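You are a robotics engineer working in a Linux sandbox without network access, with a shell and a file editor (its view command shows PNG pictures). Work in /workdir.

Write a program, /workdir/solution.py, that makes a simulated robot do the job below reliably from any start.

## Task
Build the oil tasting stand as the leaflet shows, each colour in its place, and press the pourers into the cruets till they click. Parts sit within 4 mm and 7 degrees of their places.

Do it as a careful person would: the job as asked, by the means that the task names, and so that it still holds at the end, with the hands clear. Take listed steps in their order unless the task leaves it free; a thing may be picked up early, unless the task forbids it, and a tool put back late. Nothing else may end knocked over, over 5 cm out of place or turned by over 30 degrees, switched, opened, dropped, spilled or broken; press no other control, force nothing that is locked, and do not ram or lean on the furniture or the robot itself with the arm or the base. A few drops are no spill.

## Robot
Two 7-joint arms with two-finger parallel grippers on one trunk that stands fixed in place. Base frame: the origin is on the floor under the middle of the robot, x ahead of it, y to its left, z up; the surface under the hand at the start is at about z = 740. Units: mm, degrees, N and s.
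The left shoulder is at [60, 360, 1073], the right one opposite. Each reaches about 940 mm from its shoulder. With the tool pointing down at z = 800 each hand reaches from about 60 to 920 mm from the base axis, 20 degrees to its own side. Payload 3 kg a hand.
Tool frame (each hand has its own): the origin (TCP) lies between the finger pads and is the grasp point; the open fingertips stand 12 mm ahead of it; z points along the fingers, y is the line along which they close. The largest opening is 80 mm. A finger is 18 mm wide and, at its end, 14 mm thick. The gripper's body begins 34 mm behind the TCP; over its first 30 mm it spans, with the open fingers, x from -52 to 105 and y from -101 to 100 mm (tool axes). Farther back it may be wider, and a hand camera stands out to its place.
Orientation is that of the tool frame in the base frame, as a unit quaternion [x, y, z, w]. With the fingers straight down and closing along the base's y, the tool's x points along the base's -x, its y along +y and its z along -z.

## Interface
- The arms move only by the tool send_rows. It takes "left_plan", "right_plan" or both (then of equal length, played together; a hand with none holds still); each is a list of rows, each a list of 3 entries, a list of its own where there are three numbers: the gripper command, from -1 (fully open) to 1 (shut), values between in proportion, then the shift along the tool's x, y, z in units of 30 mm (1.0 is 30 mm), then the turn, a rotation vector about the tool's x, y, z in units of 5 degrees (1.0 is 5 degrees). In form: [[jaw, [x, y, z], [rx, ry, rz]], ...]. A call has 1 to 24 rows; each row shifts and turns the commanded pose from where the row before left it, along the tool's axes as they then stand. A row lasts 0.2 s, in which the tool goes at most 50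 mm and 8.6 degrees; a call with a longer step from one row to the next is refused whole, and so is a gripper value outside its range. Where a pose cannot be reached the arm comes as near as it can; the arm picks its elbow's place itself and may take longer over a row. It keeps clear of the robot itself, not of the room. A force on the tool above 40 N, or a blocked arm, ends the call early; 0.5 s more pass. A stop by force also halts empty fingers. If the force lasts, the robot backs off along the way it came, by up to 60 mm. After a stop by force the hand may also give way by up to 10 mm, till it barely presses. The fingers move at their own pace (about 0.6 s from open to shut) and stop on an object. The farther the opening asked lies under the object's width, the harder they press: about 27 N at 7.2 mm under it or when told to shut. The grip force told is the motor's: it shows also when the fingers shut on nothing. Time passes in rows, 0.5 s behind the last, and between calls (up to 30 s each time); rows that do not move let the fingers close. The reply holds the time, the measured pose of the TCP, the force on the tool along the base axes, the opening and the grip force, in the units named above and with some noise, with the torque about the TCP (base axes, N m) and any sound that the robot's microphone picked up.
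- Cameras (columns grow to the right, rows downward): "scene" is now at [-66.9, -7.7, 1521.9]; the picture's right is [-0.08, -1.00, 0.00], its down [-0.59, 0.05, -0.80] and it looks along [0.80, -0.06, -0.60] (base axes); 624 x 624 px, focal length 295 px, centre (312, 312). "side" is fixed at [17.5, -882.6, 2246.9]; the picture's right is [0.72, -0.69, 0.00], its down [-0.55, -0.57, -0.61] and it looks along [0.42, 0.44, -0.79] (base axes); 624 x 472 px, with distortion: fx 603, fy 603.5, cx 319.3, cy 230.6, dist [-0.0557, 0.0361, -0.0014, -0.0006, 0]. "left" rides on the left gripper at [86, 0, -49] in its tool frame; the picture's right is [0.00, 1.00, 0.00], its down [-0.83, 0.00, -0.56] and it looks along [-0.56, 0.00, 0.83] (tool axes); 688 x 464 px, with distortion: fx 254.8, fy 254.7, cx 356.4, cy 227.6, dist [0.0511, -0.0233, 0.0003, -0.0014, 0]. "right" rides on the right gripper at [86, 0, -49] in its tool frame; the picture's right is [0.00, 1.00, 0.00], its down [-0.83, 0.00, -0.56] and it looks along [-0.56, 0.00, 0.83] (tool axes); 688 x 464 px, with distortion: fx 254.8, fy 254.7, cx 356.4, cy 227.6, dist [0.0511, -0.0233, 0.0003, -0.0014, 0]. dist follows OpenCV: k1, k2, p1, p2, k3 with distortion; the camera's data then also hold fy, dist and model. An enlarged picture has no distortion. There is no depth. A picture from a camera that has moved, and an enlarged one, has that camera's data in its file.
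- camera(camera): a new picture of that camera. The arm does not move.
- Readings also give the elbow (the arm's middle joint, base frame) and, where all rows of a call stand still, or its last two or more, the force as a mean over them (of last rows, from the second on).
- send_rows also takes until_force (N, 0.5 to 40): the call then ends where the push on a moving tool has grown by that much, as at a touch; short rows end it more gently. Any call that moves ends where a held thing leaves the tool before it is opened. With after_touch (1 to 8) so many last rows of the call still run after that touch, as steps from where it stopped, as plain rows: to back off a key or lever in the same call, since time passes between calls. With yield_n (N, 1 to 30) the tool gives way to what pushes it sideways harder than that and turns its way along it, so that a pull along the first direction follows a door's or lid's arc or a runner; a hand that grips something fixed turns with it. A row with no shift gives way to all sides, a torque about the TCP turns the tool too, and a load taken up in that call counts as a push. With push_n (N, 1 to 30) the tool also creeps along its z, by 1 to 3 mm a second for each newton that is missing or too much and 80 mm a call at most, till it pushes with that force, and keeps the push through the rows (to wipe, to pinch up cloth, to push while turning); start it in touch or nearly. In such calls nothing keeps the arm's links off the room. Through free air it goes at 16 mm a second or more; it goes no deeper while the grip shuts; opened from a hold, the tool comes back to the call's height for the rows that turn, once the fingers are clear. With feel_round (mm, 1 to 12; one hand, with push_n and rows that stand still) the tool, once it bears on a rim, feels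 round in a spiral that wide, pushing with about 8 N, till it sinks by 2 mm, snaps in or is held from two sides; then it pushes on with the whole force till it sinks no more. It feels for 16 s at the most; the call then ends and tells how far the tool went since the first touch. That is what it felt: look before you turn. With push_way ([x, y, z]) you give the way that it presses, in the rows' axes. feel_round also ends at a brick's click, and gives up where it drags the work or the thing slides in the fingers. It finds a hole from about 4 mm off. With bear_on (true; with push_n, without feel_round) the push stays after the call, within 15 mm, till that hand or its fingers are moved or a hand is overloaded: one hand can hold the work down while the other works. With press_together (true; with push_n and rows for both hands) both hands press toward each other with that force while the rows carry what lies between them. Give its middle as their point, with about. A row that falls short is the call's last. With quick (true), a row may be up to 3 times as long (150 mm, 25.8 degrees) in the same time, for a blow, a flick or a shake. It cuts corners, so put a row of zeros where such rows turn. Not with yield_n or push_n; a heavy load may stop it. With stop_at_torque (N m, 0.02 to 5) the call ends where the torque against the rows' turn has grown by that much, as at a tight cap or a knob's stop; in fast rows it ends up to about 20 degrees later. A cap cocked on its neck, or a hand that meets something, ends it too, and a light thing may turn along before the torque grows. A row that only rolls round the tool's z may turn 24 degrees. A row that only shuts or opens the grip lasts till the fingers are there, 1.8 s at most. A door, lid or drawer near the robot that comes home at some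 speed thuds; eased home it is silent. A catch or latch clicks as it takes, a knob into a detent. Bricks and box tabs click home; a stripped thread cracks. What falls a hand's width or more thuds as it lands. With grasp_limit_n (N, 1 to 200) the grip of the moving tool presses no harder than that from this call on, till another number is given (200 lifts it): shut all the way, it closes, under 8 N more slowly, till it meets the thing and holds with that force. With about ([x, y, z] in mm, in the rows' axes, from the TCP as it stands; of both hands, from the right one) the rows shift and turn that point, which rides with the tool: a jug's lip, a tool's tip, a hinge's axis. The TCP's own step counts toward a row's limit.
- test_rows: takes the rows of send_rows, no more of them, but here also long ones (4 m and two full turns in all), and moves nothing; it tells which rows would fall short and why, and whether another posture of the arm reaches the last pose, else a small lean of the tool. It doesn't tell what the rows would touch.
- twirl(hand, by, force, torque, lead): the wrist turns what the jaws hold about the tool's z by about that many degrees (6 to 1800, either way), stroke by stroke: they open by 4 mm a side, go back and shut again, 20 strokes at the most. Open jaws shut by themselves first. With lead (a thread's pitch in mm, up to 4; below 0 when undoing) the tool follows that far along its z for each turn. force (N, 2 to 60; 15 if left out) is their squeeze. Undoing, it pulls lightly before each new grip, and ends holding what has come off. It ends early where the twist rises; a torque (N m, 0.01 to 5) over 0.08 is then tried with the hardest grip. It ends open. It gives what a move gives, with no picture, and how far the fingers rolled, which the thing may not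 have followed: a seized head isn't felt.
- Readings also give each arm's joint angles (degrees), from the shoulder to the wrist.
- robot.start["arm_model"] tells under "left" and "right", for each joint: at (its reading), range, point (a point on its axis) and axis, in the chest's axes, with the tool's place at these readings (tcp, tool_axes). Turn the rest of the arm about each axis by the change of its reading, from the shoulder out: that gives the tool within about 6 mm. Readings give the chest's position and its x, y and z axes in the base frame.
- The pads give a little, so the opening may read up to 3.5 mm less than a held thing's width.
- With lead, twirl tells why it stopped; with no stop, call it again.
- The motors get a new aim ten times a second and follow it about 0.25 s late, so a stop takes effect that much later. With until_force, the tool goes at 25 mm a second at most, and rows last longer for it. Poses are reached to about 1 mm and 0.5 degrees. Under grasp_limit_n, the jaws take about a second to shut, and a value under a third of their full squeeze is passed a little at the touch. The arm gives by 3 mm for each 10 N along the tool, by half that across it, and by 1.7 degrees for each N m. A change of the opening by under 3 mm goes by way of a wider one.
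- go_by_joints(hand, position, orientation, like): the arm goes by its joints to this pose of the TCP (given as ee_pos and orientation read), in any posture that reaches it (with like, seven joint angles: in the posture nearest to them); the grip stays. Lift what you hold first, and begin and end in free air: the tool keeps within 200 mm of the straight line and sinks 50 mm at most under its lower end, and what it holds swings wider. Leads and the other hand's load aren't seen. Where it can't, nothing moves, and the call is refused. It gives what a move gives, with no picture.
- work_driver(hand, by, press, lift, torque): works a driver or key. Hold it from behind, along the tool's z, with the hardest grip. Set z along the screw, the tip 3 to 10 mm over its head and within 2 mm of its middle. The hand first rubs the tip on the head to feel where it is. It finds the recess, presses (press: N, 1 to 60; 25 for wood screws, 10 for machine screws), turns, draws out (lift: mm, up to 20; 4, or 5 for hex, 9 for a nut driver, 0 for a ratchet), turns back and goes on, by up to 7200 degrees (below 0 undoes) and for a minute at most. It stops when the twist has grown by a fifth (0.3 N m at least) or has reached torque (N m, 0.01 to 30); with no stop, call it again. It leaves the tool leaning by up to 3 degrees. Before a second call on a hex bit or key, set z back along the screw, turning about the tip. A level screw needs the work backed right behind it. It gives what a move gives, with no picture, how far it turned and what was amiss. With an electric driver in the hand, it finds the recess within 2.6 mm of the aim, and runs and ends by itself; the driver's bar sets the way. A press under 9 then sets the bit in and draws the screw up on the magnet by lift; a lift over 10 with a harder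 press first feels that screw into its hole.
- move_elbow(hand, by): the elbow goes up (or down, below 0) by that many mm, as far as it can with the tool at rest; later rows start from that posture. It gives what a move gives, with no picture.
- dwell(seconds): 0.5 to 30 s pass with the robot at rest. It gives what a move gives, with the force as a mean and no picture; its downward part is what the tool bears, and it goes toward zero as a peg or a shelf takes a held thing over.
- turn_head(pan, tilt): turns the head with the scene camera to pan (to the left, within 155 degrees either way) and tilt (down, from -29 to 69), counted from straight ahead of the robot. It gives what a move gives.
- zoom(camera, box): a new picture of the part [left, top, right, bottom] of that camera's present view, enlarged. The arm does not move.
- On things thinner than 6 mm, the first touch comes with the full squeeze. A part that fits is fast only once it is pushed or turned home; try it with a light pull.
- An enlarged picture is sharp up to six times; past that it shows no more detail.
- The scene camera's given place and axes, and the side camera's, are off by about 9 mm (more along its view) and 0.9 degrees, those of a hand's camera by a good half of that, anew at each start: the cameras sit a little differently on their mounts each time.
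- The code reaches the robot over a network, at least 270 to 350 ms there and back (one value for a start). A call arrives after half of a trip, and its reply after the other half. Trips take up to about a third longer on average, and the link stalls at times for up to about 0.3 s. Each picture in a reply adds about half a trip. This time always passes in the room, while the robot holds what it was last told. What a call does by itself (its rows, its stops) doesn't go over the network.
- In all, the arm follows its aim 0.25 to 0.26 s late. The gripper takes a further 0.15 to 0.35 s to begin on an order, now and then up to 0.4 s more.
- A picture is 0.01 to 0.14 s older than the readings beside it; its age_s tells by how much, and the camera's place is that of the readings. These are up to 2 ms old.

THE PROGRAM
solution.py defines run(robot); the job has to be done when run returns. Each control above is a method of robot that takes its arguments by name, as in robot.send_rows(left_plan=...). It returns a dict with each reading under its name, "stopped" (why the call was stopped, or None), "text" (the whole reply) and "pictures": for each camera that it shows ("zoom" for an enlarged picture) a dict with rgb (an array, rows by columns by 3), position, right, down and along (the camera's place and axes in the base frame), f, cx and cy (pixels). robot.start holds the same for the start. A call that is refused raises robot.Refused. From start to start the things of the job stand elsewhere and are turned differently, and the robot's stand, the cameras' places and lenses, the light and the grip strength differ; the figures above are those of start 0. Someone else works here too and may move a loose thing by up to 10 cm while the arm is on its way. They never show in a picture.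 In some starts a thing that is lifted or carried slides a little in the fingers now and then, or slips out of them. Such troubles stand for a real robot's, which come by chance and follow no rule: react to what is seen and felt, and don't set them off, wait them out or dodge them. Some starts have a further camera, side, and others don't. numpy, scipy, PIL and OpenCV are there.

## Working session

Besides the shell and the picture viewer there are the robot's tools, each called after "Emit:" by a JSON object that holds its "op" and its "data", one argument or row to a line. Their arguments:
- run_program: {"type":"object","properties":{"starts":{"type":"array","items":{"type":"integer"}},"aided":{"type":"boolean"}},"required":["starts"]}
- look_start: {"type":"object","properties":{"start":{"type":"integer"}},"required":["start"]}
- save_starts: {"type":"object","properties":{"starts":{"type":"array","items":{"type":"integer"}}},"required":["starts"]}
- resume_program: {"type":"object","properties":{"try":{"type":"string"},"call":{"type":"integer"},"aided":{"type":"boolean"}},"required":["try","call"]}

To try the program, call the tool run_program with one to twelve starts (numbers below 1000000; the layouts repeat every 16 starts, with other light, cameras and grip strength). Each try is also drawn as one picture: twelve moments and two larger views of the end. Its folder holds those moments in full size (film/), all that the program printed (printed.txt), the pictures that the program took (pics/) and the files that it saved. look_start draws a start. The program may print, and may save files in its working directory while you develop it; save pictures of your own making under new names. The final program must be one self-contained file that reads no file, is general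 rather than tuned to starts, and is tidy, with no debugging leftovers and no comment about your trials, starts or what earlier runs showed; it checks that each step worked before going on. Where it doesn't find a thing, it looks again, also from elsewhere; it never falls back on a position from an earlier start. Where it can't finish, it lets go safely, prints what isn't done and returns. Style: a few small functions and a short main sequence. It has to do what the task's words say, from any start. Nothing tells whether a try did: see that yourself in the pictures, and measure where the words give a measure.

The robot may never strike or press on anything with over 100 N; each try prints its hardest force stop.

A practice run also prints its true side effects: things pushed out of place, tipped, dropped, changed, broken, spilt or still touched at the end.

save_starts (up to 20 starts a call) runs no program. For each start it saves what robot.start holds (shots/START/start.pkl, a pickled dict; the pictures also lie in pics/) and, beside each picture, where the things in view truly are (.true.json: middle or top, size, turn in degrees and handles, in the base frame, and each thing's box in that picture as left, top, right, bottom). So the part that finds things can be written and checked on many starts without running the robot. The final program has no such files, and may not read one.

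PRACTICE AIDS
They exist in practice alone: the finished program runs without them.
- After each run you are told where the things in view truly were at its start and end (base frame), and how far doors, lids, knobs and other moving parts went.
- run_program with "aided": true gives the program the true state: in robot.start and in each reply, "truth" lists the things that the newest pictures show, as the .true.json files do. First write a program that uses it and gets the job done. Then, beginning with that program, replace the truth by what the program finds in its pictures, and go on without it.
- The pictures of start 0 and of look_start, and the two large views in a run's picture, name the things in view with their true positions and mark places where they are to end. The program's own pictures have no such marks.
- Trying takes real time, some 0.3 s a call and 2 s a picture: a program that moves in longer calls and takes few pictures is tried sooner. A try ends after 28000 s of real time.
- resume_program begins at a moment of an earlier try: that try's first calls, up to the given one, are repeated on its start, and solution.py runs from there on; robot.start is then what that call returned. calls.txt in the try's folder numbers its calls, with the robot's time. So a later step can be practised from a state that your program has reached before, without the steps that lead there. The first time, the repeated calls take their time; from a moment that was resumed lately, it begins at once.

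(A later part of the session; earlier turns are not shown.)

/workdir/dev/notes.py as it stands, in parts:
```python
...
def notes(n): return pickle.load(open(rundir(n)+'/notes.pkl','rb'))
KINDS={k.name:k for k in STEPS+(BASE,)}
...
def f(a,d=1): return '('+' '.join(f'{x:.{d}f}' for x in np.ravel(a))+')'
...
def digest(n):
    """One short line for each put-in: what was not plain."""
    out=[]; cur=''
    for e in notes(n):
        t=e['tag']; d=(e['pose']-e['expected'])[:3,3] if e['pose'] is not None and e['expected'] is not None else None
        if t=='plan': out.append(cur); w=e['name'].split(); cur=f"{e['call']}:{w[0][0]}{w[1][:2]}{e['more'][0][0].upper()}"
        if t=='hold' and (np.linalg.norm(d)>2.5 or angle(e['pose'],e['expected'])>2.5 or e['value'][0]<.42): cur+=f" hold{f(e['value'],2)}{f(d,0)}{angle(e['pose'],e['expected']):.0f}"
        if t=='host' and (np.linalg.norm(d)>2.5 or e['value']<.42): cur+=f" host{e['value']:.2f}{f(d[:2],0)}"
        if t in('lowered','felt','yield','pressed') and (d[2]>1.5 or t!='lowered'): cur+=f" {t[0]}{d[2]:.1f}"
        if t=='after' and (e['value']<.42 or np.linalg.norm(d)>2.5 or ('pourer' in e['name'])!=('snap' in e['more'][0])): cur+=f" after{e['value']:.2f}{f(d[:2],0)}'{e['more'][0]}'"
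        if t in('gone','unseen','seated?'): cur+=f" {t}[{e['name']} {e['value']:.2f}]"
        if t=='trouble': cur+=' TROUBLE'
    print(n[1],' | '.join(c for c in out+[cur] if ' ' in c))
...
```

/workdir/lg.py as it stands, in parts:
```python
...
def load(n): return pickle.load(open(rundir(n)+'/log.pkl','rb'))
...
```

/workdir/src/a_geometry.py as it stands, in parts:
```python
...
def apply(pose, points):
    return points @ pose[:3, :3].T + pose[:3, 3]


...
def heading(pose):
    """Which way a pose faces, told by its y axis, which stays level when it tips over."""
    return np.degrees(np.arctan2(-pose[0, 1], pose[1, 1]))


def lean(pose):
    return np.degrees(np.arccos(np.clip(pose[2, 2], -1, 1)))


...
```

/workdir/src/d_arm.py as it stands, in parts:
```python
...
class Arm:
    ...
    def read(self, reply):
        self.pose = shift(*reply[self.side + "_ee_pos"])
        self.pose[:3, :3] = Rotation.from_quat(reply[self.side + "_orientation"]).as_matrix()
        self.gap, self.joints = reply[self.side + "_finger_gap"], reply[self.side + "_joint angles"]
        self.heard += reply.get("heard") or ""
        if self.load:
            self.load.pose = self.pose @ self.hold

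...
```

Emit:
{"op": "run_program", "data": {
  "starts": [300,301,302,303,304,305,306,307],
  "aided": true
}}

```text
start 300: the program ran to its end; ended at 894 s after 328 calls; force stops 0; side effects: none; picture: runs/015_start300/film.png
truly, at the start (base frame, mm): oak post middle [728.0, 256.0, 782.0], turned -125.0 degrees; oak post middle [902.0, -252.0, 782.0], turned -52.0 degrees; cruet rail middle [874.0, -40.0, 757.0], turned -94.0 degrees; lemon oil cruet middle [929.0, 293.0, 797.0], turned -98.0 degrees; dipping dish middle [781.0, -278.0, 755.0], turned -77.0 degrees; lemon tile middle [740.0, -465.0, 765.0], turned -90.0 degrees; basil oil cruet middle [828.0, 290.0, 797.0], turned -115.0 degrees; dipping dish middle [642.0, -284.0, 755.0], turned -71.0 degrees; basil tile middle [640.0, -465.0, 765.0], turned -90.0 degrees; chilli oil cruet middle [907.0, 368.0, 797.0], turned -78.0 degrees; dipping dish middle [789.0, -357.0, 755.0], turned -93.0 degrees; chilli tile middle [790.0, -465.0, 765.0], turned -90.0 degrees; garlic oil cruet middle [637.0, 306.0, 797.0], turned -62.0 degrees; dipping dish middle [679.0, -355.0, 755.0], turned -88.0 degrees; garlic tile middle [690.0, -465.0, 765.0], turned -90.0 degrees; tasting sign middle [865.0, -385.0, 855.0], turned -90.0 degrees
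truly, at the end (base frame, mm): oak post middle [739.0, 155.0, 752.0], turned 78.0 degrees; oak post middle [751.0, -202.0, 792.0], turned 0.0 degrees; cruet rail middle [874.0, -40.0, 757.0], turned -94.0 degrees; lemon oil cruet middle [929.0, 293.0, 797.0], turned -98.0 degrees; dipping dish middle [683.0, 57.0, 765.0], turned -13.0 degrees; lemon tile middle [637.0, 57.0, 770.0], turned 90.0 degrees; basil oil cruet middle [828.0, 290.0, 797.0], turned -115.0 degrees; dipping dish middle [682.0, -11.0, 765.0], turned -12.0 degrees; basil tile middle [636.0, -11.0, 770.0], turned -90.0 degrees; chilli oil cruet middle [907.0, 368.0, 797.0], turned -78.0 degrees; dipping dish middle [683.0, -79.0, 765.0], turned -78.0 degrees; chilli tile middle [636.0, -79.0, 770.0], turned -90.0 degrees; garlic oil cruet middle [637.0, 306.0, 797.0], turned -62.0 degrees; dipping dish middle [682.0, -147.0, 765.0], turned -74.0 degrees; garlic tile middle [636.0, -147.0, 770.0], turned -90.0 degrees; tasting sign middle [865.0, -385.0, 855.0], turned -90.0 degrees
drops {'tile': 3, 'dish': 3, 'post': 0, 'cruet': 0, 'pourer': 0, 'sign': 0}
DROP yellow tile 90 [638.  53. 777.]
Trouble: the yellow tile is no longer in the fingers.
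DROP yellow dish 192 [684.  53. 777.]
Trouble: the yellow dish is no longer in the fingers.
DROP oak post 239 [753. 106. 797.]
Trouble: the oak post is no longer in the fingers.
Trouble: no post can be found and reached.
Trouble: no post can be found and reached.
Trouble: no post can be found and reached.
Trouble: no post can be found and reached.
Trouble: no post can be found and reached.
FAILED the post step cannot be finished
Giving up: the post step cannot be finished.
Not done: oak post, oak rail, yellow cruet, green cruet, red cruet, blue cruet, steel pourer, steel pourer, steel pourer, steel pourer, slate sign.
calls 329 robot time 893.6 cpu 719

start 301: the program ran to its end; ended at 1450 s after 617 calls; force stops 0; side effects: none; picture: runs/015_start301/film.png
truly, at the start (base frame, mm): oak post middle [836.0, 222.0, 782.0], turned -115.0 degrees; oak post middle [890.0, -283.0, 782.0], turned -96.0 degrees; cruet rail middle [881.0, -44.0, 757.0], turned -86.0 degrees; lemon oil cruet middle [944.0, 206.0, 797.0], turned -86.0 degrees; dipping dish middle [786.0, -312.0, 755.0], turned -78.0 degrees; lemon tile middle [740.0, -465.0, 765.0], turned -90.0 degrees; basil oil cruet middle [684.0, 248.0, 797.0], turned -115.0 degrees; dipping dish middle [683.0, -294.0, 755.0], turned -104.0 degrees; basil tile middle [640.0, -465.0, 765.0], turned -90.0 degrees; chilli oil cruet middle [814.0, 281.0, 797.0], turned -77.0 degrees; dipping dish middle [583.0, -303.0, 755.0], turned -73.0 degrees; chilli tile middle [790.0, -465.0, 765.0], turned -90.0 degrees; garlic oil cruet middle [665.0, 371.0, 797.0], turned -82.0 degrees; dipping dish middle [706.0, -391.0, 755.0], turned -76.0 degrees; garlic tile middle [690.0, -465.0, 765.0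], turned -90.0 degrees; tasting sign middle [865.0, -385.0, 855.0], turned -90.0 degrees
truly, at the end (base frame, mm): oak post middle [759.0, 105.0, 793.0], turned -91.0 degrees; oak post middle [753.0, -207.0, 793.0], turned -90.0 degrees; cruet rail middle [757.0, -52.0, 821.0], turned -91.0 degrees; lemon oil cruet middle [760.0, 49.0, 821.0], turned -102.0 degrees; dipping dish middle [686.0, 53.0, 765.0], turned -48.0 degrees; lemon tile middle [640.0, 52.0, 770.0], turned -91.0 degrees; basil oil cruet middle [758.0, -18.0, 821.0], turned -126.0 degrees; dipping dish middle [685.0, -15.0, 765.0], turned -23.0 degrees; basil tile middle [639.0, -16.0, 770.0], turned -91.0 degrees; chilli oil cruet middle [756.0, -85.0, 821.0], turned -92.0 degrees; dipping dish middle [685.0, -84.0, 765.0], turned -44.0 degrees; chilli tile middle [638.0, -83.0, 770.0], turned -91.0 degrees; garlic oil cruet middle [755.0, -153.0, 821.0], turned -127.0 degrees; dipping dish middle [684.0, -151.0, 765.0], turned -1.0 degrees; garlic tile middle [638.0, -151.0, 770.0], turned -91.0 degrees; tasting sign middle [865.0, -385.0, 855.0], turned -90.0 degrees
drops {'tile': 3, 'dish': 2, 'cruet': 3, 'pourer': 3, 'sign': 0}
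DROP yellow tile 102 [ 722. -372.  815.]
Trouble: the yellow tile is no longer in the fingers.
DROP green dish 224 [ 683. -132.  808.]
Trouble: the green dish is no longer in the fingers.
Trouble: the green cruet is no longer in the fingers.
DROP yellow cruet 449 [944. 207. 851.]
Trouble: the yellow cruet is no longer in the fingers.
DROP steel pourer 553 [762.  76. 916.]
Trouble: the steel pourer is no longer in the fingers.
Trouble: no pourer can be found and reached.
Trouble: no pourer can be found and reached.
Trouble: no pourer can be found and reached.
Trouble: no pourer can be found and reached.
Trouble: no pourer can be found and reached.
FAILED the pourer step cannot be finished
Giving up: the pourer step cannot be finished.
Not done: steel pourer, slate sign.
calls 618 robot time 1449.8 cpu 1243

start 302: the program ran to its end; ended at 976 s after 436 calls; force stops 0; side effects: none; picture: runs/015_start302/film.png
truly, at the start (base frame, mm): oak post middle [840.0, 202.0, 782.0], turned -89.0 degrees; oak post middle [820.0, -355.0, 782.0], turned -93.0 degrees; cruet rail middle [872.0, -62.0, 757.0], turned -89.0 degrees; lemon oil cruet middle [929.0, 295.0, 797.0], turned -62.0 degrees; dipping dish middle [743.0, -290.0, 755.0], turned -108.0 degrees; lemon tile middle [740.0, -465.0, 765.0], turned -90.0 degrees; basil oil cruet middle [754.0, 259.0, 797.0], turned -53.0 degrees; dipping dish middle [601.0, -292.0, 755.0], turned -89.0 degrees; basil tile middle [640.0, -465.0, 765.0], turned -90.0 degrees; chilli oil cruet middle [896.0, 387.0, 797.0], turned -76.0 degrees; dipping dish middle [731.0, -366.0, 755.0], turned -107.0 degrees; chilli tile middle [790.0, -465.0, 765.0], turned -90.0 degrees; garlic oil cruet middle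 [717.0, 338.0, 797.0], turned -104.0 degrees; dipping dish middle [597.0, -385.0, 755.0], turned -58.0 degrees; garlic tile middle [690.0, -465.0, 765.0], turned -90.0 degrees; tasting sign middle [865.0, -385.0, 855.0], turned -90.0 degrees
truly, at the end (base frame, mm): oak post middle [758.0, 103.0, 792.0], turned -90.0 degrees; oak post middle [755.0, -208.0, 792.0], turned -90.0 degrees; cruet rail middle [872.0, -62.0, 757.0], turned -89.0 degrees; lemon oil cruet middle [929.0, 295.0, 797.0], turned -62.0 degrees; dipping dish middle [688.0, 51.0, 765.0], turned -79.0 degrees; lemon tile middle [641.0, 51.0, 770.0], turned 90.0 degrees; basil oil cruet middle [754.0, 259.0, 797.0], turned -53.0 degrees; dipping dish middle [686.0, -18.0, 765.0], turned -58.0 degrees; basil tile middle [640.0, -17.0, 770.0], turned -91.0 degrees; chilli oil cruet middle [896.0, 387.0, 797.0], turned -76.0 degrees; dipping dish middle [687.0, -86.0, 765.0], turned -32.0 degrees; chilli tile middle [640.0, -85.0, 770.0], turned -90.0 degrees; garlic oil cruet middle [717.0, 338.0, 797.0], turned -104.0 degrees; dipping dish middle [685.0, -154.0, 765.0], turned -44.0 degrees; garlic tile middle [639.0, -153.0, 770.0], turned -90.0 degrees; tasting sign middle [865.0, -385.0, 855.0], turned -90.0 degrees
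drops {'tile': 3, 'post': 1, 'cruet': 2, 'pourer': 0}
DROP yellow tile 103 [637.  50. 777.]
Trouble: the yellow tile is no longer in the fingers.
DROP oak post 253 [756. 102. 797.]
Trouble: the oak post is no longer in the fingers.
Trouble: the oak rail is not where it was.
Trouble: the oak rail is not where it was.
Trouble: the oak rail is not where it was.
Trouble: the oak rail is not where it was.
Trouble: the oak rail is not where it was.
Trouble: the oak rail is not where it was.
FAILED the rail step cannot be finished
Giving up: the rail step cannot be finished.
Not done: oak rail, yellow cruet, green cruet, red cruet, blue cruet, steel pourer, steel pourer, steel pourer, steel pourer, slate sign.
calls 437 robot time 975.4 cpu 236

start 303: the simulator could not run this start; take another

start 304: the program ran to its end; ended at 1304 s after 528 calls; force stops 0; side effects: none; picture: runs/015_start304/film.png
truly, at the start (base frame, mm): oak post middle [848.0, 141.0, 782.0], turned -98.0 degrees; oak post middle [883.0, -281.0, 782.0], turned -118.0 degrees; cruet rail middle [883.0, -76.0, 757.0], turned -92.0 degrees; lemon oil cruet middle [827.0, 255.0, 797.0], turned -85.0 degrees; dipping dish middle [695.0, -300.0, 755.0], turned -79.0 degrees; lemon tile middle [740.0, -465.0, 765.0], turned -90.0 degrees; basil oil cruet middle [668.0, 295.0, 797.0], turned -106.0 degrees; dipping dish middle [572.0, -210.0, 755.0], turned -115.0 degrees; basil tile middle [640.0, -465.0, 765.0], turned -90.0 degrees; chilli oil cruet middle [836.0, 407.0, 797.0], turned -83.0 degrees; dipping dish middle [766.0, -381.0, 755.0], turned -80.0 degrees; chilli tile middle [790.0, -465.0, 765.0], turned -90.0 degrees; garlic oil cruet middle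 [766.0, 386.0, 797.0], turned -90.0 degrees; dipping dish middle [609.0, -314.0, 755.0], turned -100.0 degrees; garlic tile middle [690.0, -465.0, 765.0], turned -90.0 degrees; tasting sign middle [865.0, -385.0, 855.0], turned -90.0 degrees
truly, at the end (base frame, mm): oak post middle [755.0, 105.0, 792.0], turned -90.0 degrees; oak post middle [755.0, -207.0, 792.0], turned -90.0 degrees; cruet rail middle [755.0, -51.0, 821.0], turned -90.0 degrees; lemon oil cruet middle [757.0, 51.0, 822.0], turned -100.0 degrees; dipping dish middle [686.0, 50.0, 765.0], turned -48.0 degrees; lemon tile middle [639.0, 51.0, 770.0], turned -90.0 degrees; basil oil cruet middle [755.0, -17.0, 821.0], turned -128.0 degrees; dipping dish middle [685.0, -18.0, 765.0], turned -84.0 degrees; basil tile middle [639.0, -17.0, 770.0], turned -90.0 degrees; chilli oil cruet middle [755.0, -84.0, 821.0], turned -127.0 degrees; dipping dish middle [685.0, -85.0, 765.0], turned -6.0 degrees; chilli tile middle [640.0, -85.0, 770.0], turned -90.0 degrees; garlic oil cruet middle [755.0, -154.0, 821.0], turned -136.0 degrees; dipping dish middle [686.0, -154.0, 765.0], turned -115.0 degrees; garlic tile middle [640.0, -154.0, 770.0], turned -91.0 degrees; tasting sign middle [865.0, -385.0, 855.0], turned -90.0 degrees
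drops {'tile': 2, 'pourer': 0, 'sign': 0}
DROP green tile 86 [ 641. -190.  813.]
Trouble: the green tile is no longer in the fingers.
DROP steel pourer 387 [ 756. -152.  914.]
Trouble: the steel pourer is no longer in the fingers.
Trouble: no pourer can be found and reached.
Trouble: no pourer can be found and reached.
Trouble: no pourer can be found and reached.
Trouble: no pourer can be found and reached.
Trouble: no pourer can be found and reached.
FAILED the pourer step cannot be finished
Giving up: the pourer step cannot be finished.
Not done: steel pourer, slate sign.
calls 529 robot time 1303.6 cpu 1342

start 305: the simulator could not run this start; take another

start 306: the program ran to its end; ended at 1910 s after 584 calls; force stops 0; side effects: none; picture: runs/015_start306/film.png
truly, at the start (base frame, mm): oak post middle [829.0, 190.0, 782.0], turned -76.0 degrees; oak post middle [832.0, -287.0, 782.0], turned -115.0 degrees; cruet rail middle [886.0, -79.0, 757.0], turned -92.0 degrees; lemon oil cruet middle [940.0, 288.0, 797.0], turned -96.0 degrees; dipping dish middle [741.0, -303.0, 755.0], turned -107.0 degrees; lemon tile middle [740.0, -465.0, 765.0], turned -90.0 degrees; basil oil cruet middle [821.0, 281.0, 797.0], turned -76.0 degrees; dipping dish middle [655.0, -304.0, 755.0], turned -120.0 degrees; basil tile middle [640.0, -465.0, 765.0], turned -90.0 degrees; chilli oil cruet middle [838.0, 389.0, 797.0], turned -118.0 degrees; dipping dish middle [801.0, -382.0, 755.0], turned -75.0 degrees; chilli tile middle [790.0, -465.0, 765.0], turned -90.0 degrees; garlic oil cruet middle [628.0, 256.0, 797.0], turned -102.0 degrees; dipping dish middle [608.0, -384.0, 755.0], turned -86.0 degrees; garlic tile middle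 [690.0, -465.0, 765.0], turned -90.0 degrees; tasting sign middle [865.0, -385.0, 855.0], turned -90.0 degrees
truly, at the end (base frame, mm): oak post middle [760.0, 103.0, 792.0], turned -90.0 degrees; oak post middle [758.0, -209.0, 792.0], turned -90.0 degrees; cruet rail middle [760.0, -53.0, 821.0], turned -90.0 degrees; lemon oil cruet middle [761.0, 49.0, 821.0], turned -112.0 degrees; dipping dish middle [689.0, 50.0, 765.0], turned -62.0 degrees; lemon tile middle [644.0, 50.0, 770.0], turned -90.0 degrees; basil oil cruet middle [761.0, -20.0, 821.0], turned -90.0 degrees; dipping dish middle [689.0, -20.0, 765.0], turned -105.0 degrees; basil tile middle [642.0, -18.0, 770.0], turned -90.0 degrees; chilli oil cruet middle [662.0, -78.0, 801.0], turned 180.0 degrees; dipping dish middle [689.0, -87.0, 765.0], turned -150.0 degrees; chilli tile middle [642.0, -86.0, 770.0], turned -90.0 degrees; garlic oil cruet middle [759.0, -154.0, 821.0], turned -136.0 degrees; dipping dish middle [689.0, -155.0, 765.0], turned -41.0 degrees; garlic tile middle [643.0, -155.0, 770.0], turned -90.0 degrees; tasting sign middle [865.0, -385.0, 855.0], turned -90.0 degrees
drops {'tile': 2, 'cruet': 1, 'pourer': 0}
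DROP green tile 79 [638. -41. 816.]
Trouble: the green tile is no longer in the fingers.
DROP red cruet 313 [759. -85. 856.]
Trouble: the red cruet is no longer in the fingers.
Trouble: no cruet can be found and reached.
Trouble: no cruet can be found and reached.
Trouble: no cruet can be found and reached.
Trouble: no cruet can be found and reached.
Trouble: no cruet can be found and reached.
FAILED the cruet step cannot be finished
DROP steel pourer 481 [ 739. -112.  915.]
Trouble: the steel pourer is no longer in the fingers.
Trouble: no pourer can be found and reached.
Trouble: no pourer can be found and reached.
Trouble: no pourer can be found and reached.
Trouble: no pourer can be found and reached.
Trouble: no pourer can be found and reached.
FAILED the pourer step cannot be finished
Giving up: the pourer step cannot be finished.
Not done: steel pourer, slate sign.
calls 585 robot time 1909.4 cpu 6085

start 307: the program ran to its end; ended at 3205 s after 917 calls; force stops 0; side effects: none; picture: runs/015_start307/film.png
truly, at the start (base frame, mm): oak post middle [837.0, 213.0, 782.0], turned -115.0 degrees; oak post middle [893.0, -275.0, 782.0], turned -108.0 degrees; cruet rail middle [892.0, -49.0, 757.0], turned -89.0 degrees; lemon oil cruet middle [921.0, 269.0, 797.0], turned -117.0 degrees; dipping dish middle [750.0, -303.0, 755.0], turned -61.0 degrees; lemon tile middle [740.0, -465.0, 765.0], turned -90.0 degrees; basil oil cruet middle [757.0, 285.0, 797.0], turned -103.0 degrees; dipping dish middle [662.0, -292.0, 755.0], turned -119.0 degrees; basil tile middle [640.0, -465.0, 765.0], turned -90.0 degrees; chilli oil cruet middle [833.0, 324.0, 797.0], turned -104.0 degrees; dipping dish middle [732.0, -397.0, 755.0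], turned -112.0 degrees; chilli tile middle [790.0, -465.0, 765.0], turned -90.0 degrees; garlic oil cruet middle [674.0, 300.0, 797.0], turned -129.0 degrees; dipping dish middle [574.0, -385.0, 755.0], turned -119.0 degrees; garlic tile middle [690.0, -465.0, 765.0], turned -90.0 degrees; tasting sign middle [865.0, -385.0, 855.0], turned -90.0 degrees
truly, at the end (base frame, mm): oak post middle [756.0, 109.0, 792.0], turned -90.0 degrees; oak post middle [755.0, -203.0, 792.0], turned -90.0 degrees; cruet rail middle [756.0, -47.0, 821.0], turned -90.0 degrees; lemon oil cruet middle [756.0, 54.0, 821.0], turned -132.0 degrees; dipping dish middle [686.0, 56.0, 765.0], turned -31.0 degrees; lemon tile middle [640.0, 56.0, 770.0], turned -90.0 degrees; basil oil cruet middle [755.0, -14.0, 821.0], turned -127.0 degrees; dipping dish middle [686.0, -12.0, 765.0], turned -89.0 degrees; basil tile middle [640.0, -12.0, 770.0], turned -90.0 degrees; chilli oil cruet middle [881.0, -45.0, 765.0], turned -91.0 degrees; dipping dish middle [685.0, -80.0, 765.0], turned -9.0 degrees; chilli tile middle [639.0, -80.0, 770.0], turned -90.0 degrees; garlic oil cruet middle [757.0, -150.0, 821.0], turned -162.0 degrees; dipping dish middle [686.0, -148.0, 765.0], turned -99.0 degrees; garlic tile middle [639.0, -148.0, 770.0], turned 90.0 degrees; tasting sign middle [798.0, -47.0, 860.0], turned -90.0 degrees
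drops {'tile': 0, 'dish': 0, 'post': 0, 'cruet': 1, 'pourer': 0, 'sign': 0}
DROP blue tile 47 [ 640. -153.  776.]
Trouble: the blue tile is no longer in the fingers.
Trouble: no tile can be found and reached.
DROP blue dish 176 [ 690. -155.  775.]
Trouble: the blue dish is no longer in the fingers.
DROP oak post 288 [ 706. -264.  775.]
Trouble: the oak post is no longer in the fingers.
Trouble: the oak post is no longer in the fingers.
DROP red cruet 441 [754. -80. 851.]
Trouble: the red cruet is no longer in the fingers.
Trouble: the green cruet is no longer in the fingers.
Trouble: no cruet can be found and reached.
Trouble: no cruet can be found and reached.
Trouble: no cruet can be found and reached.
Trouble: no cruet can be found and reached.
FAILED the cruet step cannot be finished
DROP steel pourer 684 [620. 165. 915.]
Trouble: the steel pourer is no longer in the fingers.
Trouble: the steel pourer has not clicked.
DROP slate sign 834 [ 802. -111.  840.]
Trouble: the slate sign is no longer in the fingers.
The stand is built.
calls 918 robot time 3204.6 cpu 9773
```

```bash
cd /workdir; export OMP_NUM_THREADS=1 OPENBLAS_NUM_THREADS=1; python3 - <<'EOF'
import re
s=open('dev/notes.py').read()
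s=s.replace(""" or e['value'][0]<.42): cur+=f" hold{f(e['value'],2)}""",""" or e['value'][0]<.42): cur+=f" hold{e['value'][0]:.2f}""")
s=s.replace("""        if t=='trouble': cur+=' TROUBLE'""","""        if t=='pre' and (e['value']<.45 or np.linalg.norm(d if d is not None else 9)>5) and cur.count(' ')==0: cur+=f" pre{e['value']:.2f}"
        if t=='trouble': cur+=' TROUBLE'""")
open('dev/notes.py','w').write(s)
EOF
python3 dev/notes.py "
for s in (300,301,302,304,306,307): digest((15,s))
tell((15,302),255,300,('plan','pre','trouble'),'rail')
" | cut -c1-1500; ls runs | tail -9
```

```text
300 81:ytiR TROUBLE | 104:ytiR pre0.65 | 113:ytiR pre0.86 | 116:ytiR l3.5 y3.4 | 167:gdiR l8.6 f-0.3 after0.81(-2 2)'' | 184:ydiR TROUBLE | 205:ydiR l8.8 f0.4 after0.78(-0 4)'' | 228:opoL TROUBLE | 269:opoR TROUBLE TROUBLE TROUBLE TROUBLE TROUBLE
301 37:btiR l14.0 f-0.4 | 74:gtiR hold0.82(-1 -1 -4)1 | 93:ytiR TROUBLE | 135:ytiR host0.75(2 1) l8.2 f7.7 y7.6 host0.75(3 -1) l7.7 f7.2 y7.2 host0.82(-4 1) l21.0 f7.0 y6.9 l18.7 f4.9 y4.7 | 215:gdiR TROUBLE | 254:ydiR l10.0 f0.1 | 315:opoR l13.2 f0.2 | 332:oraR hold0.63(2 -1 -6)2 l14.6 f4.7 y4.5 | 399:gcrL TROUBLE | 419:gcrL after0.63(2 -1)'' | 441:ycrL TROUBLE | 465:ycrL host0.58(3 -1) | 494:spoL pre0.41 | 512:spoL pre0.38 | 545:spoL TROUBLE TROUBLE TROUBLE TROUBLE TROUBLE TROUBLE
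302 93:ytiR TROUBLE | 119:ytiL pre0.61 | 126:ytiL pre0.71 | 130:ytiL l4.4 y4.1 | 169:rdiR l8.8 f-0.0 | 187:gdiR l10.0 f-0.3 | 223:opoR l13.9 f-0.4 | 242:opoL TROUBLE | 270:opoL l13.2 f0.6 | 290:oraR pre0.55 | 298:oraL pre0.16 TROUBLE | 317:oraR pre0.58 | 321:oraR pre0.60 | 326:oraL pre0.17 TROUBLE | 346:oraR pre0.57 | 351:oraL pre0.20 TROUBLE | 368:oraR pre0.59 | 373:oraL pre0.20 TROUBLE | 394:oraR pre0.55 | 398:oraR pre0.55 | 403:oraL pre0.16 TROUBLE | 423:oraR pre0.53 | 429:oraL pre0.20 TROUBLE
304 38:btiR l13.7 f-0.2 | 77:gtiR TROUBLE | 102:gtiR pre0.62 | 378:spoL TROUBLE | 428:spoL pre0.37 | 437:spoL pre0.41 | 455:spoL TROUBLE TROUBLE TROUBLE TROUBLE TROUBLE
306 70:gtiR TROUBLE | 116:ytiR l15.1 f0.6 after0.78(3 -2)'' | 136:bdiR host0.85(4 -1) | 153:gdiR l8.4 f-0.4 after0.86(2 -3)'' | 171:ydiR host0.75(3 -2) | 303:rcrL TROUBLE | 408:ycrL TROUBLE TROUBLE TROUBLE TROUBLE TROUBLE | 473:spoR TROUBLE | 512:spoL pre0.34 | 516:spoL pre0.40 | 519:spoL pre0.37 hold0.48(-5 4 -1)2 TROUBLE TROUBLE TROUBLE TROUBLE TROUBLE
307 38:btiR TROUBLE | 64:btiR pre0.57 | 68:rtiR l14.2 f0.2 | 107:ytiR TROUBLE | 140:btiR pre0.62 | 144:btiR pre0.62 | 148:btiR hold0.78(1 -2 1)3 | 166:bdiR TROUBLE | 223:rdiR l10.5 f-1.1 | 243:gdiR host0.69(1 4) | 261:ydiR l8.3 f-0.4 after0.80(-1 4)'' | 280:opoR TROUBLE | 304:opoR TROUBLE | 381:oraR hold0.81(2 -1 0)1 | 432:rcrL TROUBLE | 513:gcrL TROUBLE | 597:gcrL hold0.62(-3 2 0)2 host0.43(2 -1) host0.61(-3 0) | 619:ycrL TROUBLE TROUBLE TROUBLE TROUBLE | 676:spoR TROUBLE | 718:spoL l3.3 y3.1 p3.1 p2.8 after0.70(0 -0)'' TROUBLE | 772:spoR pre0.32 | 778:spoR pre0.36 hold0.63(-2 -1 1)0 | 824:ssiR TROUBLE | 849:ssiR pre0.50 | 854:ssiR pre0.63 | 857:ssiR l7.0 y6.9 l6.9 y6.9 l7.2 f6.3 y6.2 l6.2 y6.1 l6.6 y6.6 l7.0 f-6.9 after0.39(3 2)''
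269 pre oak rail (0.75) d(2.2 -0.0 0.0) r(0.0 0.0 0.0) vsT(-0.4 0.3 0.3) 
290 plan oak rail (4.27)(872 -62 752) right 0 [ -0. -30.  -0.] 0
295 pre oak rail (0.55) d(-3.2 135.7 0.0) r(0.0 0.0 -0.0) vsT(-3.7 136.0 0.3) 
298 plan oak rail (3.56)(868 74 752) left 0 [ -0. -30.  -0.] 0
015_start301
015_start302
015_start303
015_start304
015_start305
015_start306
015_start307
keep_012.py
src_013
```

```bash
cd /workdir; export OMP_NUM_THREADS=1 OPENBLAS_NUM_THREADS=1; ls runs/015_start303 runs/015_start305; cat > dev/t_drop.py <<'EOF'
"""What became of each dropped part."""
from notes import *
run=int(sys.argv[1])
for s in sys.argv[2:]:
    n=(run,int(s)); N=notes(n); L=load(n)
    for i,e in enumerate(N):
        if e['tag']=='trouble' and 'no longer' in e['more'][0]:
            name=e['more'][0][4:].split(' is ')[0]; kind=name.split()[-1]; out=f"{s} {e['call']} {name}: "; tried=0
            T=[t for l in L[e['call']:e['call']+14] for t in l[2].get('truth',[]) if t['name'].endswith(kind) and t['tilt']>3]
            if T: t=T[-1]; out+=f"true{f(t['centre'],0)} yaw{t['yaw']} tilt{t['tilt']} foot{t['foot_top_z'][0]-740} |"
            for g in N[i+1:]:
                if g['tag']=='trouble': out+=' TR:'+g['more'][0][:28]; break
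                if g['name']!=name: continue
                if g['tag']=='fallen': tried+=1
                if g['tag'] in('search','pre') and g['pose'] is not None:
                    sh=KINDS[kind].shape; out+=f" {g['tag']}@{g['call']}[{tried}]{g['value']:.2f}{f(apply(g['pose'],sh.middle),0)}h{heading(g['pose']):.0f}l{lean(g['pose']):.0f}"; tried=0
                if g['tag']=='plan': out+=f" plan{g['more'][0][0]}g{g['more'][1]}c{g['value']:.0f}"+('' if g['expected'] is None else f(np.r_[g['expected'][:2,3],lean(g['expected'])],0))
                if g['tag']=='after': out+=' DONE'; break
            print(out+(f' [{tried}]' if tried else ''))
EOF
python3 dev/t_drop.py 15 300 301 302 304 306 307 | cut -c1-520
```

```text
runs/015_start303:
pics
printed.txt
solution.py

runs/015_start305:
pics
printed.txt
solution.py
300 92 yellow tile: true(636 53 767) yaw-79.0 tilt90 foot24.0 | search@103[2]0.66(637 52 770)h-169l92 planrg3c18 pre@108[0]0.65(628 52 770)h-80l90 planrg4c17(590 72 90) pre@115[0]0.86(635 52 767)h-169l91 planrg3c17 pre@118[0]0.72(633 53 767)h-169l91 DONE
300 194 yellow dish:  search@204[0]0.78(683 52 765)h-0l0 planrg0c5 pre@207[0]0.70(683 53 765)h-0l0 DONE
300 241 oak post: true(739 155 752) yaw78.0 tilt90 foot0.0 | pre@252[0]0.64(901 -252 782)h-54l0 search@252[8]0.50(739 155 752)h-4l90 planrg1c14(885 -252 0) pre@256[0]0.72(901 -252 782)h-52l0 planrg0c2 pre@271[0]0.64(885 -253 782)h-3l0 DONE
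301 104 yellow tile: true(757 -439 759) yaw-89.0 tilt90 foot16.0 | search@118[2]0.65(758 -438 759)h2l89 planrg4c16(587 -429 90) pre@121[0]0.79(758 -439 759)h2l89 planrg2c5 pre@137[0]0.73(569 -440 742)h-150l90 DONE
301 226 green dish:  search@237[2]0.67(686 -207 777)h-0l0 planrg0c3 pre@240[0]0.71(686 -208 777)h-0l0 DONE
301 407 green cruet:  search@418[0]0.57(685 246 796)h-0l0 planlg0c0 pre@426[8]0.52(685 246 796)h-0l0 DONE
301 451 yellow cruet:  search@464[0]0.59(945 205 796)h-0l0 planlg0c4 pre@469[8]0.54(946 206 796)h-0l0 DONE
301 555 steel pourer:  search@566[8]0.51(820 156 750)h60l90 TR:no pourer can be found and r
302 105 yellow tile: true(634 63 767) yaw-106.0 tilt90 foot24.0 | search@118[2]0.68(635 62 771)h164l92 planlg2c9 pre@125[0]0.61(625 64 771)h73l91 planlg4c8(553 315 90) pre@129[0]0.71(634 63 768)h164l91 planlg2c10 pre@133[0]0.76(631 63 768)h165l90 DONE
302 255 oak post:  search@269[0]0.63(798 152 782)h1l0 planlg0c6 pre@274[0]0.61(798 149 782)h1l0 DONE
304 88 green tile:  search@101[0]0.60(640 -265 765)h-3l0 planrg1c7 pre@105[1]0.62(639 -266 760)h-2l0 planrg1c9 pre@108[0]0.67(639 -266 760)h-2l0 DONE
304 389 steel pourer:  pre@401[0]0.55(666 190 773)h-0l0 pre@401[0]0.50(775 190 773)h-0l0 pre@401[0]0.49(719 190 773)h-0l0 search@401[8]0.50(685 -123 775)h-156l90 planrg0c3 pre@404[0]0.49(666 190 773)h-0l0 DONE
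306 81 green tile: true(665 -112 767) yaw-90.0 tilt90 foot24.0 | search@92[2]0.69(664 -111 767)h-1l90 planrg2c6 pre@95[0]0.75(666 -111 767)h1l90 DONE
306 315 red cruet:  TR:no cruet can be found and re [304]
306 483 steel pourer:  pre@494[0]0.55(664 190 774)h-0l0 pre@494[0]0.55(776 190 774)h-0l0 search@494[2]0.56(719 -62 793)h-0l0 planrg0c2 pre@497[0]0.51(667 191 774)h-0l0 DONE
307 49 blue tile: true(641 -156 776) yaw-90.0 tilt21 foot10.0 | search@63[7]0.60(642 -157 777)h0l20 planrg0c1 pre@67[5]0.57(633 -149 766)h-2l39 TR:no tile can be found and rea
307 178 blue dish:  search@192[0]0.76(687 -156 764)h0l0 planlg0c0 pre@198[0]0.74(687 -155 764)h0l0 DONE
307 290 oak post: true(838 -288 752) yaw-110.0 tilt90 foot0.0 | pre@303[0]0.67(838 213 782)h-25l0 search@303[1]0.68(838 -288 752)h-20l90 planrg4c15(787 -274 90) pre@307[0]0.70(839 -289 752)h-20l90 TR:the oak post is no longer in
307 313 oak post: true(838 -289 752) yaw-109.0 tilt90 foot0.0 | pre@324[0]0.67(838 213 782)h-27l0 search@324[1]0.68(839 -290 752)h-19l90 planrg4c18(787 -277 90) pre@327[0]0.70(839 -290 752)h-19l90 planrg2c15 pre@345[0]0.72(746 -277 750)h179l90 DONE
307 443 red cruet:  TR:the green cruet is no longer [304]
307 522 green cruet:  search@533[0]0.59(757 286 796)h-0l0 planlg0c0 pre@602[0]0.61(757 287 796)h-0l0 DONE
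307 686 steel pourer:  pre@699[0]0.58(664 189 773)h-0l0 pre@699[0]0.56(722 189 773)h-0l0 search@699[8]0.47(565 239 751)h-28l90 planlg3c7(554 246 90) pre@705[8]0.46(567 239 751)h-26l90 planlg1c5 pre@721[0]0.65(570 247 751)h-2l90 DONE
307 836 slate sign:  search@848[2]0.63(799 -140 874)h-0l0 planrg4c6 pre@853[8]0.50(799 -129 867)h-0l0 planrg4c6 pre@856[0]0.63(799 -135 867)h-0l0 planrg4c6 pre@859[0]0.61(799 -134 867)h-0l0 DONE
```

```bash
cd /workdir; export OMP_NUM_THREADS=1 OPENBLAS_NUM_THREADS=1; cat runs/015_start303/printed.txt runs/015_start305/printed.txt | cut -c1-200; ls runs/015_start303/pics | wc -l; ls -la --time-style=full-iso runs/015_start30*/printed.txt | cut -c30-; rm -f v/a.png; python3 dev/notes.py "
ims=[]
for s,c in ((301,555),(304,389),(306,315),(306,483),(307,443),(300,241)):
    n=(15,s); L=load(n); idx=[i for i in range(c,len(L)) if L[i][0]=='zoom'][:4]
    ims+=[cv2.imread(picfile(n,idx[0])),cv2.resize(cv2.imread(picfile(n,idx[2]))[80:501],(688,464))]
sheet(ims,4,.62)"
```

```text
drops {'tile': 3, 'dish': 1, 'cruet': 2, 'pourer': 2, 'sign': 0}
DROP yellow tile 104 [639.  52. 816.]
Trouble: the yellow tile is no longer in the fingers.
Trouble: no tile can be found and reached.
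DROP red dish 177 [689. -82. 927.]
Trouble: the red dish is no longer in the fingers.
Trouble: the yellow dish is no longer in the fingers.
DROP green cruet 384 [760. -13. 837.]
Trouble: the green cruet is no longer in the fingers.
DROP steel pourer 492 [761. -13. 905.]
Trouble: the steel pourer is no longer in the fingers.
drops {'tile': 0, 'pourer': 3, 'sign': 0}
DROP blue tile 46 [ 638. -153.  797.]
Trouble: the blue tile is no longer in the fingers.
DROP steel pourer 439 [772. 124. 917.]
Trouble: the steel pourer is no longer in the fingers.
DROP slate sign 483 [803. -52. 858.]
Trouble: the slate sign is no longer in the fingers.
Trouble: no sign can be found and reached.
218
 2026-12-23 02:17:02.186867313 +0000 runs/015_start300/printed.txt
 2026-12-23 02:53:54.406948168 +0000 runs/015_start301/printed.txt
 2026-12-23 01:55:27.834820005 +0000 runs/015_start302/printed.txt
 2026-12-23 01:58:00.754847770 +0000 runs/015_start303/printed.txt
 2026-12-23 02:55:40.306952038 +0000 runs/015_start304/printed.txt
 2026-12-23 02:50:34.754940870 +0000 runs/015_start305/printed.txt
 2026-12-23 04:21:22.187139970 +0000 runs/015_start306/printed.txt
 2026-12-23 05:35:23.623302301 +0000 runs/015_start307/printed.txt
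```

View /workdir/v/a.png

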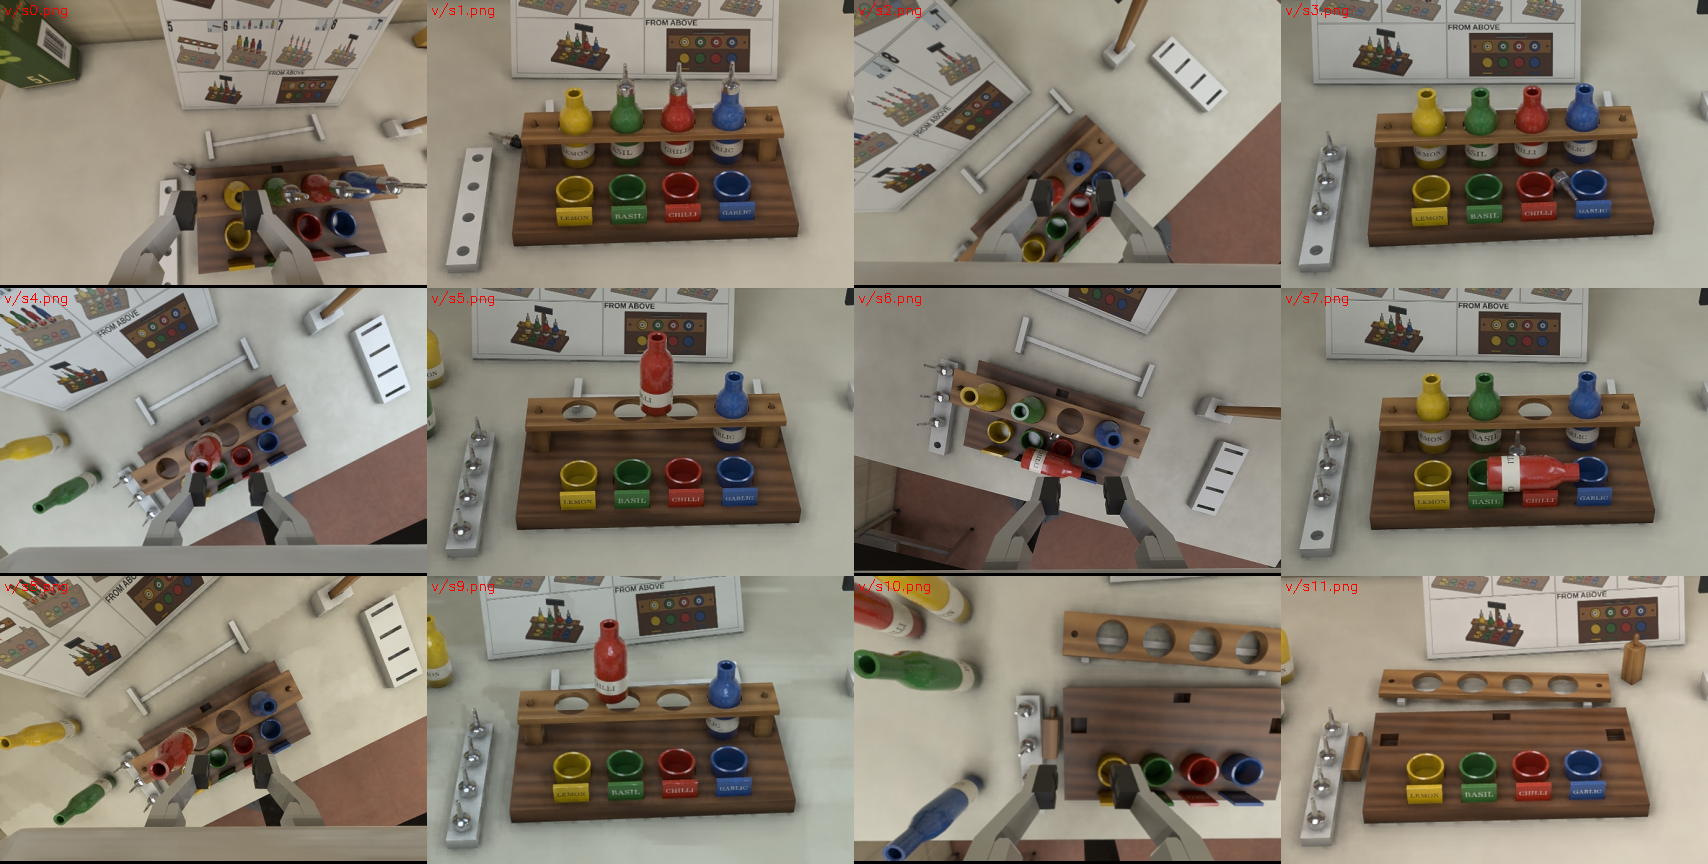

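```bash
cd /workdir; export OMP_NUM_THREADS=1 OPENBLAS_NUM_THREADS=1; rm -f v/a.png; python3 dev/notes.py "
ims=[]
for s,c in ((300,108),(302,125),(307,67),(307,853),(301,137),(307,307)):
    n=(15,s); e=note_at(n,c,'pre'); b=restore(n,e); v=b.rig.view(c); sh=KINDS[e['name'].split()[-1]].shape
    ims.append(draw(v,[(sh,e['pose']),(sh,e['expected'],(0,255,255))]))
sheet(ims,3,.8)
calls((15,307),307,313)
L=load((15,301))
for e in notes((15,301)):
    if 135<e['call']<175 and e['tag'] in('hold','lowered','felt','after'):
        r=L[e['call']][2]; print(line((15,301),e),r.get('right_force'),r.get('right_torque'),r.get('right_ee_pos'),r.get('right_joint angles'))
" | cut -c1-260
```

```text
307 zoom {'camera': 'right', 'box': [0, 0, 688, 464]} 
308 send_ {} r n=3 [817.7, -281.4, 809.0] F[-0.36, -0.25, -0.06] g42.0  
309 send_ {'until_force': 6} r n=11 [818.4, -281.6, 761.1] F[0.4, -0.1, -1.0] g42.0  
310 send_ {} r n=1 [818.4, -281.6, 761.4] F[0.07, 0.02, 0.08] g23.5  
311 send_ {} r n=7 [819.2, -281.6, 814.0] F[-0.9, 0.2, -0.3] g0.1 stopped in row 7 (right hand): the held thing left the tool; the comma 
312 send_ {} r n=1 [819.3, -281.6, 814.1] F[-0.15, -0.1, -0.1] g32.0  
313 send_ {} r n=5 [819.0, -281.3, 870.2] F[0.9, -0.2, 0.7] g32.0  
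144 hold yellow tile (0.77) d(0.1 0.5 0.1) r(-0.0 -1.3 0.1) vsT(0.9 0.6 7.7) tilt1  None None None None
148 lowered yellow tile  d(-0.0 0.5 8.2) r(0.2 -0.1 0.4)  [-0.1, 2.9, 0.4] [0.06, 0.01, 0.03] [627.2, 50.9, 790.7] [98.2, 88.0, -68.4, 110.3, -19.4, -13.5, -69.9]
149 felt yellow tile  d(3.3 -0.4 7.7) r(0.3 -0.1 -0.4)  [-1.2, 4.3, 6.4] [0.01, -0.02, 0.05] [630.5, 50.1, 790.2] [97.7, 87.8, -68.5, 109.5, -21.0, -12.5, -68.2]
153 hold yellow tile (0.64) d(0.1 0.1 -0.1) r(-0.0 0.1 0.2) vsT(0.8 1.2 6.7) tilt1  None None None None
157 lowered yellow tile  d(-0.7 -0.0 7.7) r(0.3 0.1 0.4)  [0.9, 2.6, 1.2] [0.05, -0.01, -0.01] [629.6, 49.1, 790.3] [97.8, 87.9, -68.6, 109.9, -21.4, -12.9, -67.9]
158 felt yellow tile  d(-5.0 2.8 7.2) r(0.1 -0.0 -0.1)  [0.0, -3.2, 6.5] [-0.07, -0.05, -0.05] [625.2, 52.2, 789.7] [98.6, 87.4, -68.3, 109.9, -22.0, -11.5, -67.3]
162 hold yellow tile (0.69) d(0.3 0.1 -0.3) r(-0.0 -0.2 -0.1) vsT(0.2 0.6 6.2) tilt1  None None None None
166 lowered yellow tile  d(0.0 -0.4 21.0) r(0.1 -0.3 -0.1)  [-0.5, -0.1, 0.9] [-0.01, -0.03, -0.01] [625.9, 50.0, 803.8] [98.7, 85.6, -69.0, 111.2, -23.2, -12.0, -67.9]
167 felt yellow tile  d(-0.2 1.5 7.0) r(0.1 -0.4 -0.2)  [0.1, -0.1, 1.6] [-0.02, 0.01, 0.01] [625.6, 51.9, 789.8] [98.5, 87.6, -68.5, 109.9, -22.3, -11.5, -66.7]
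171 hold yellow tile (0.79) d(-0.1 -0.4 -2.0) r(-0.0 0.0 0.1) vsT(0.3 0.5 4.4) tilt1  None None None None
```

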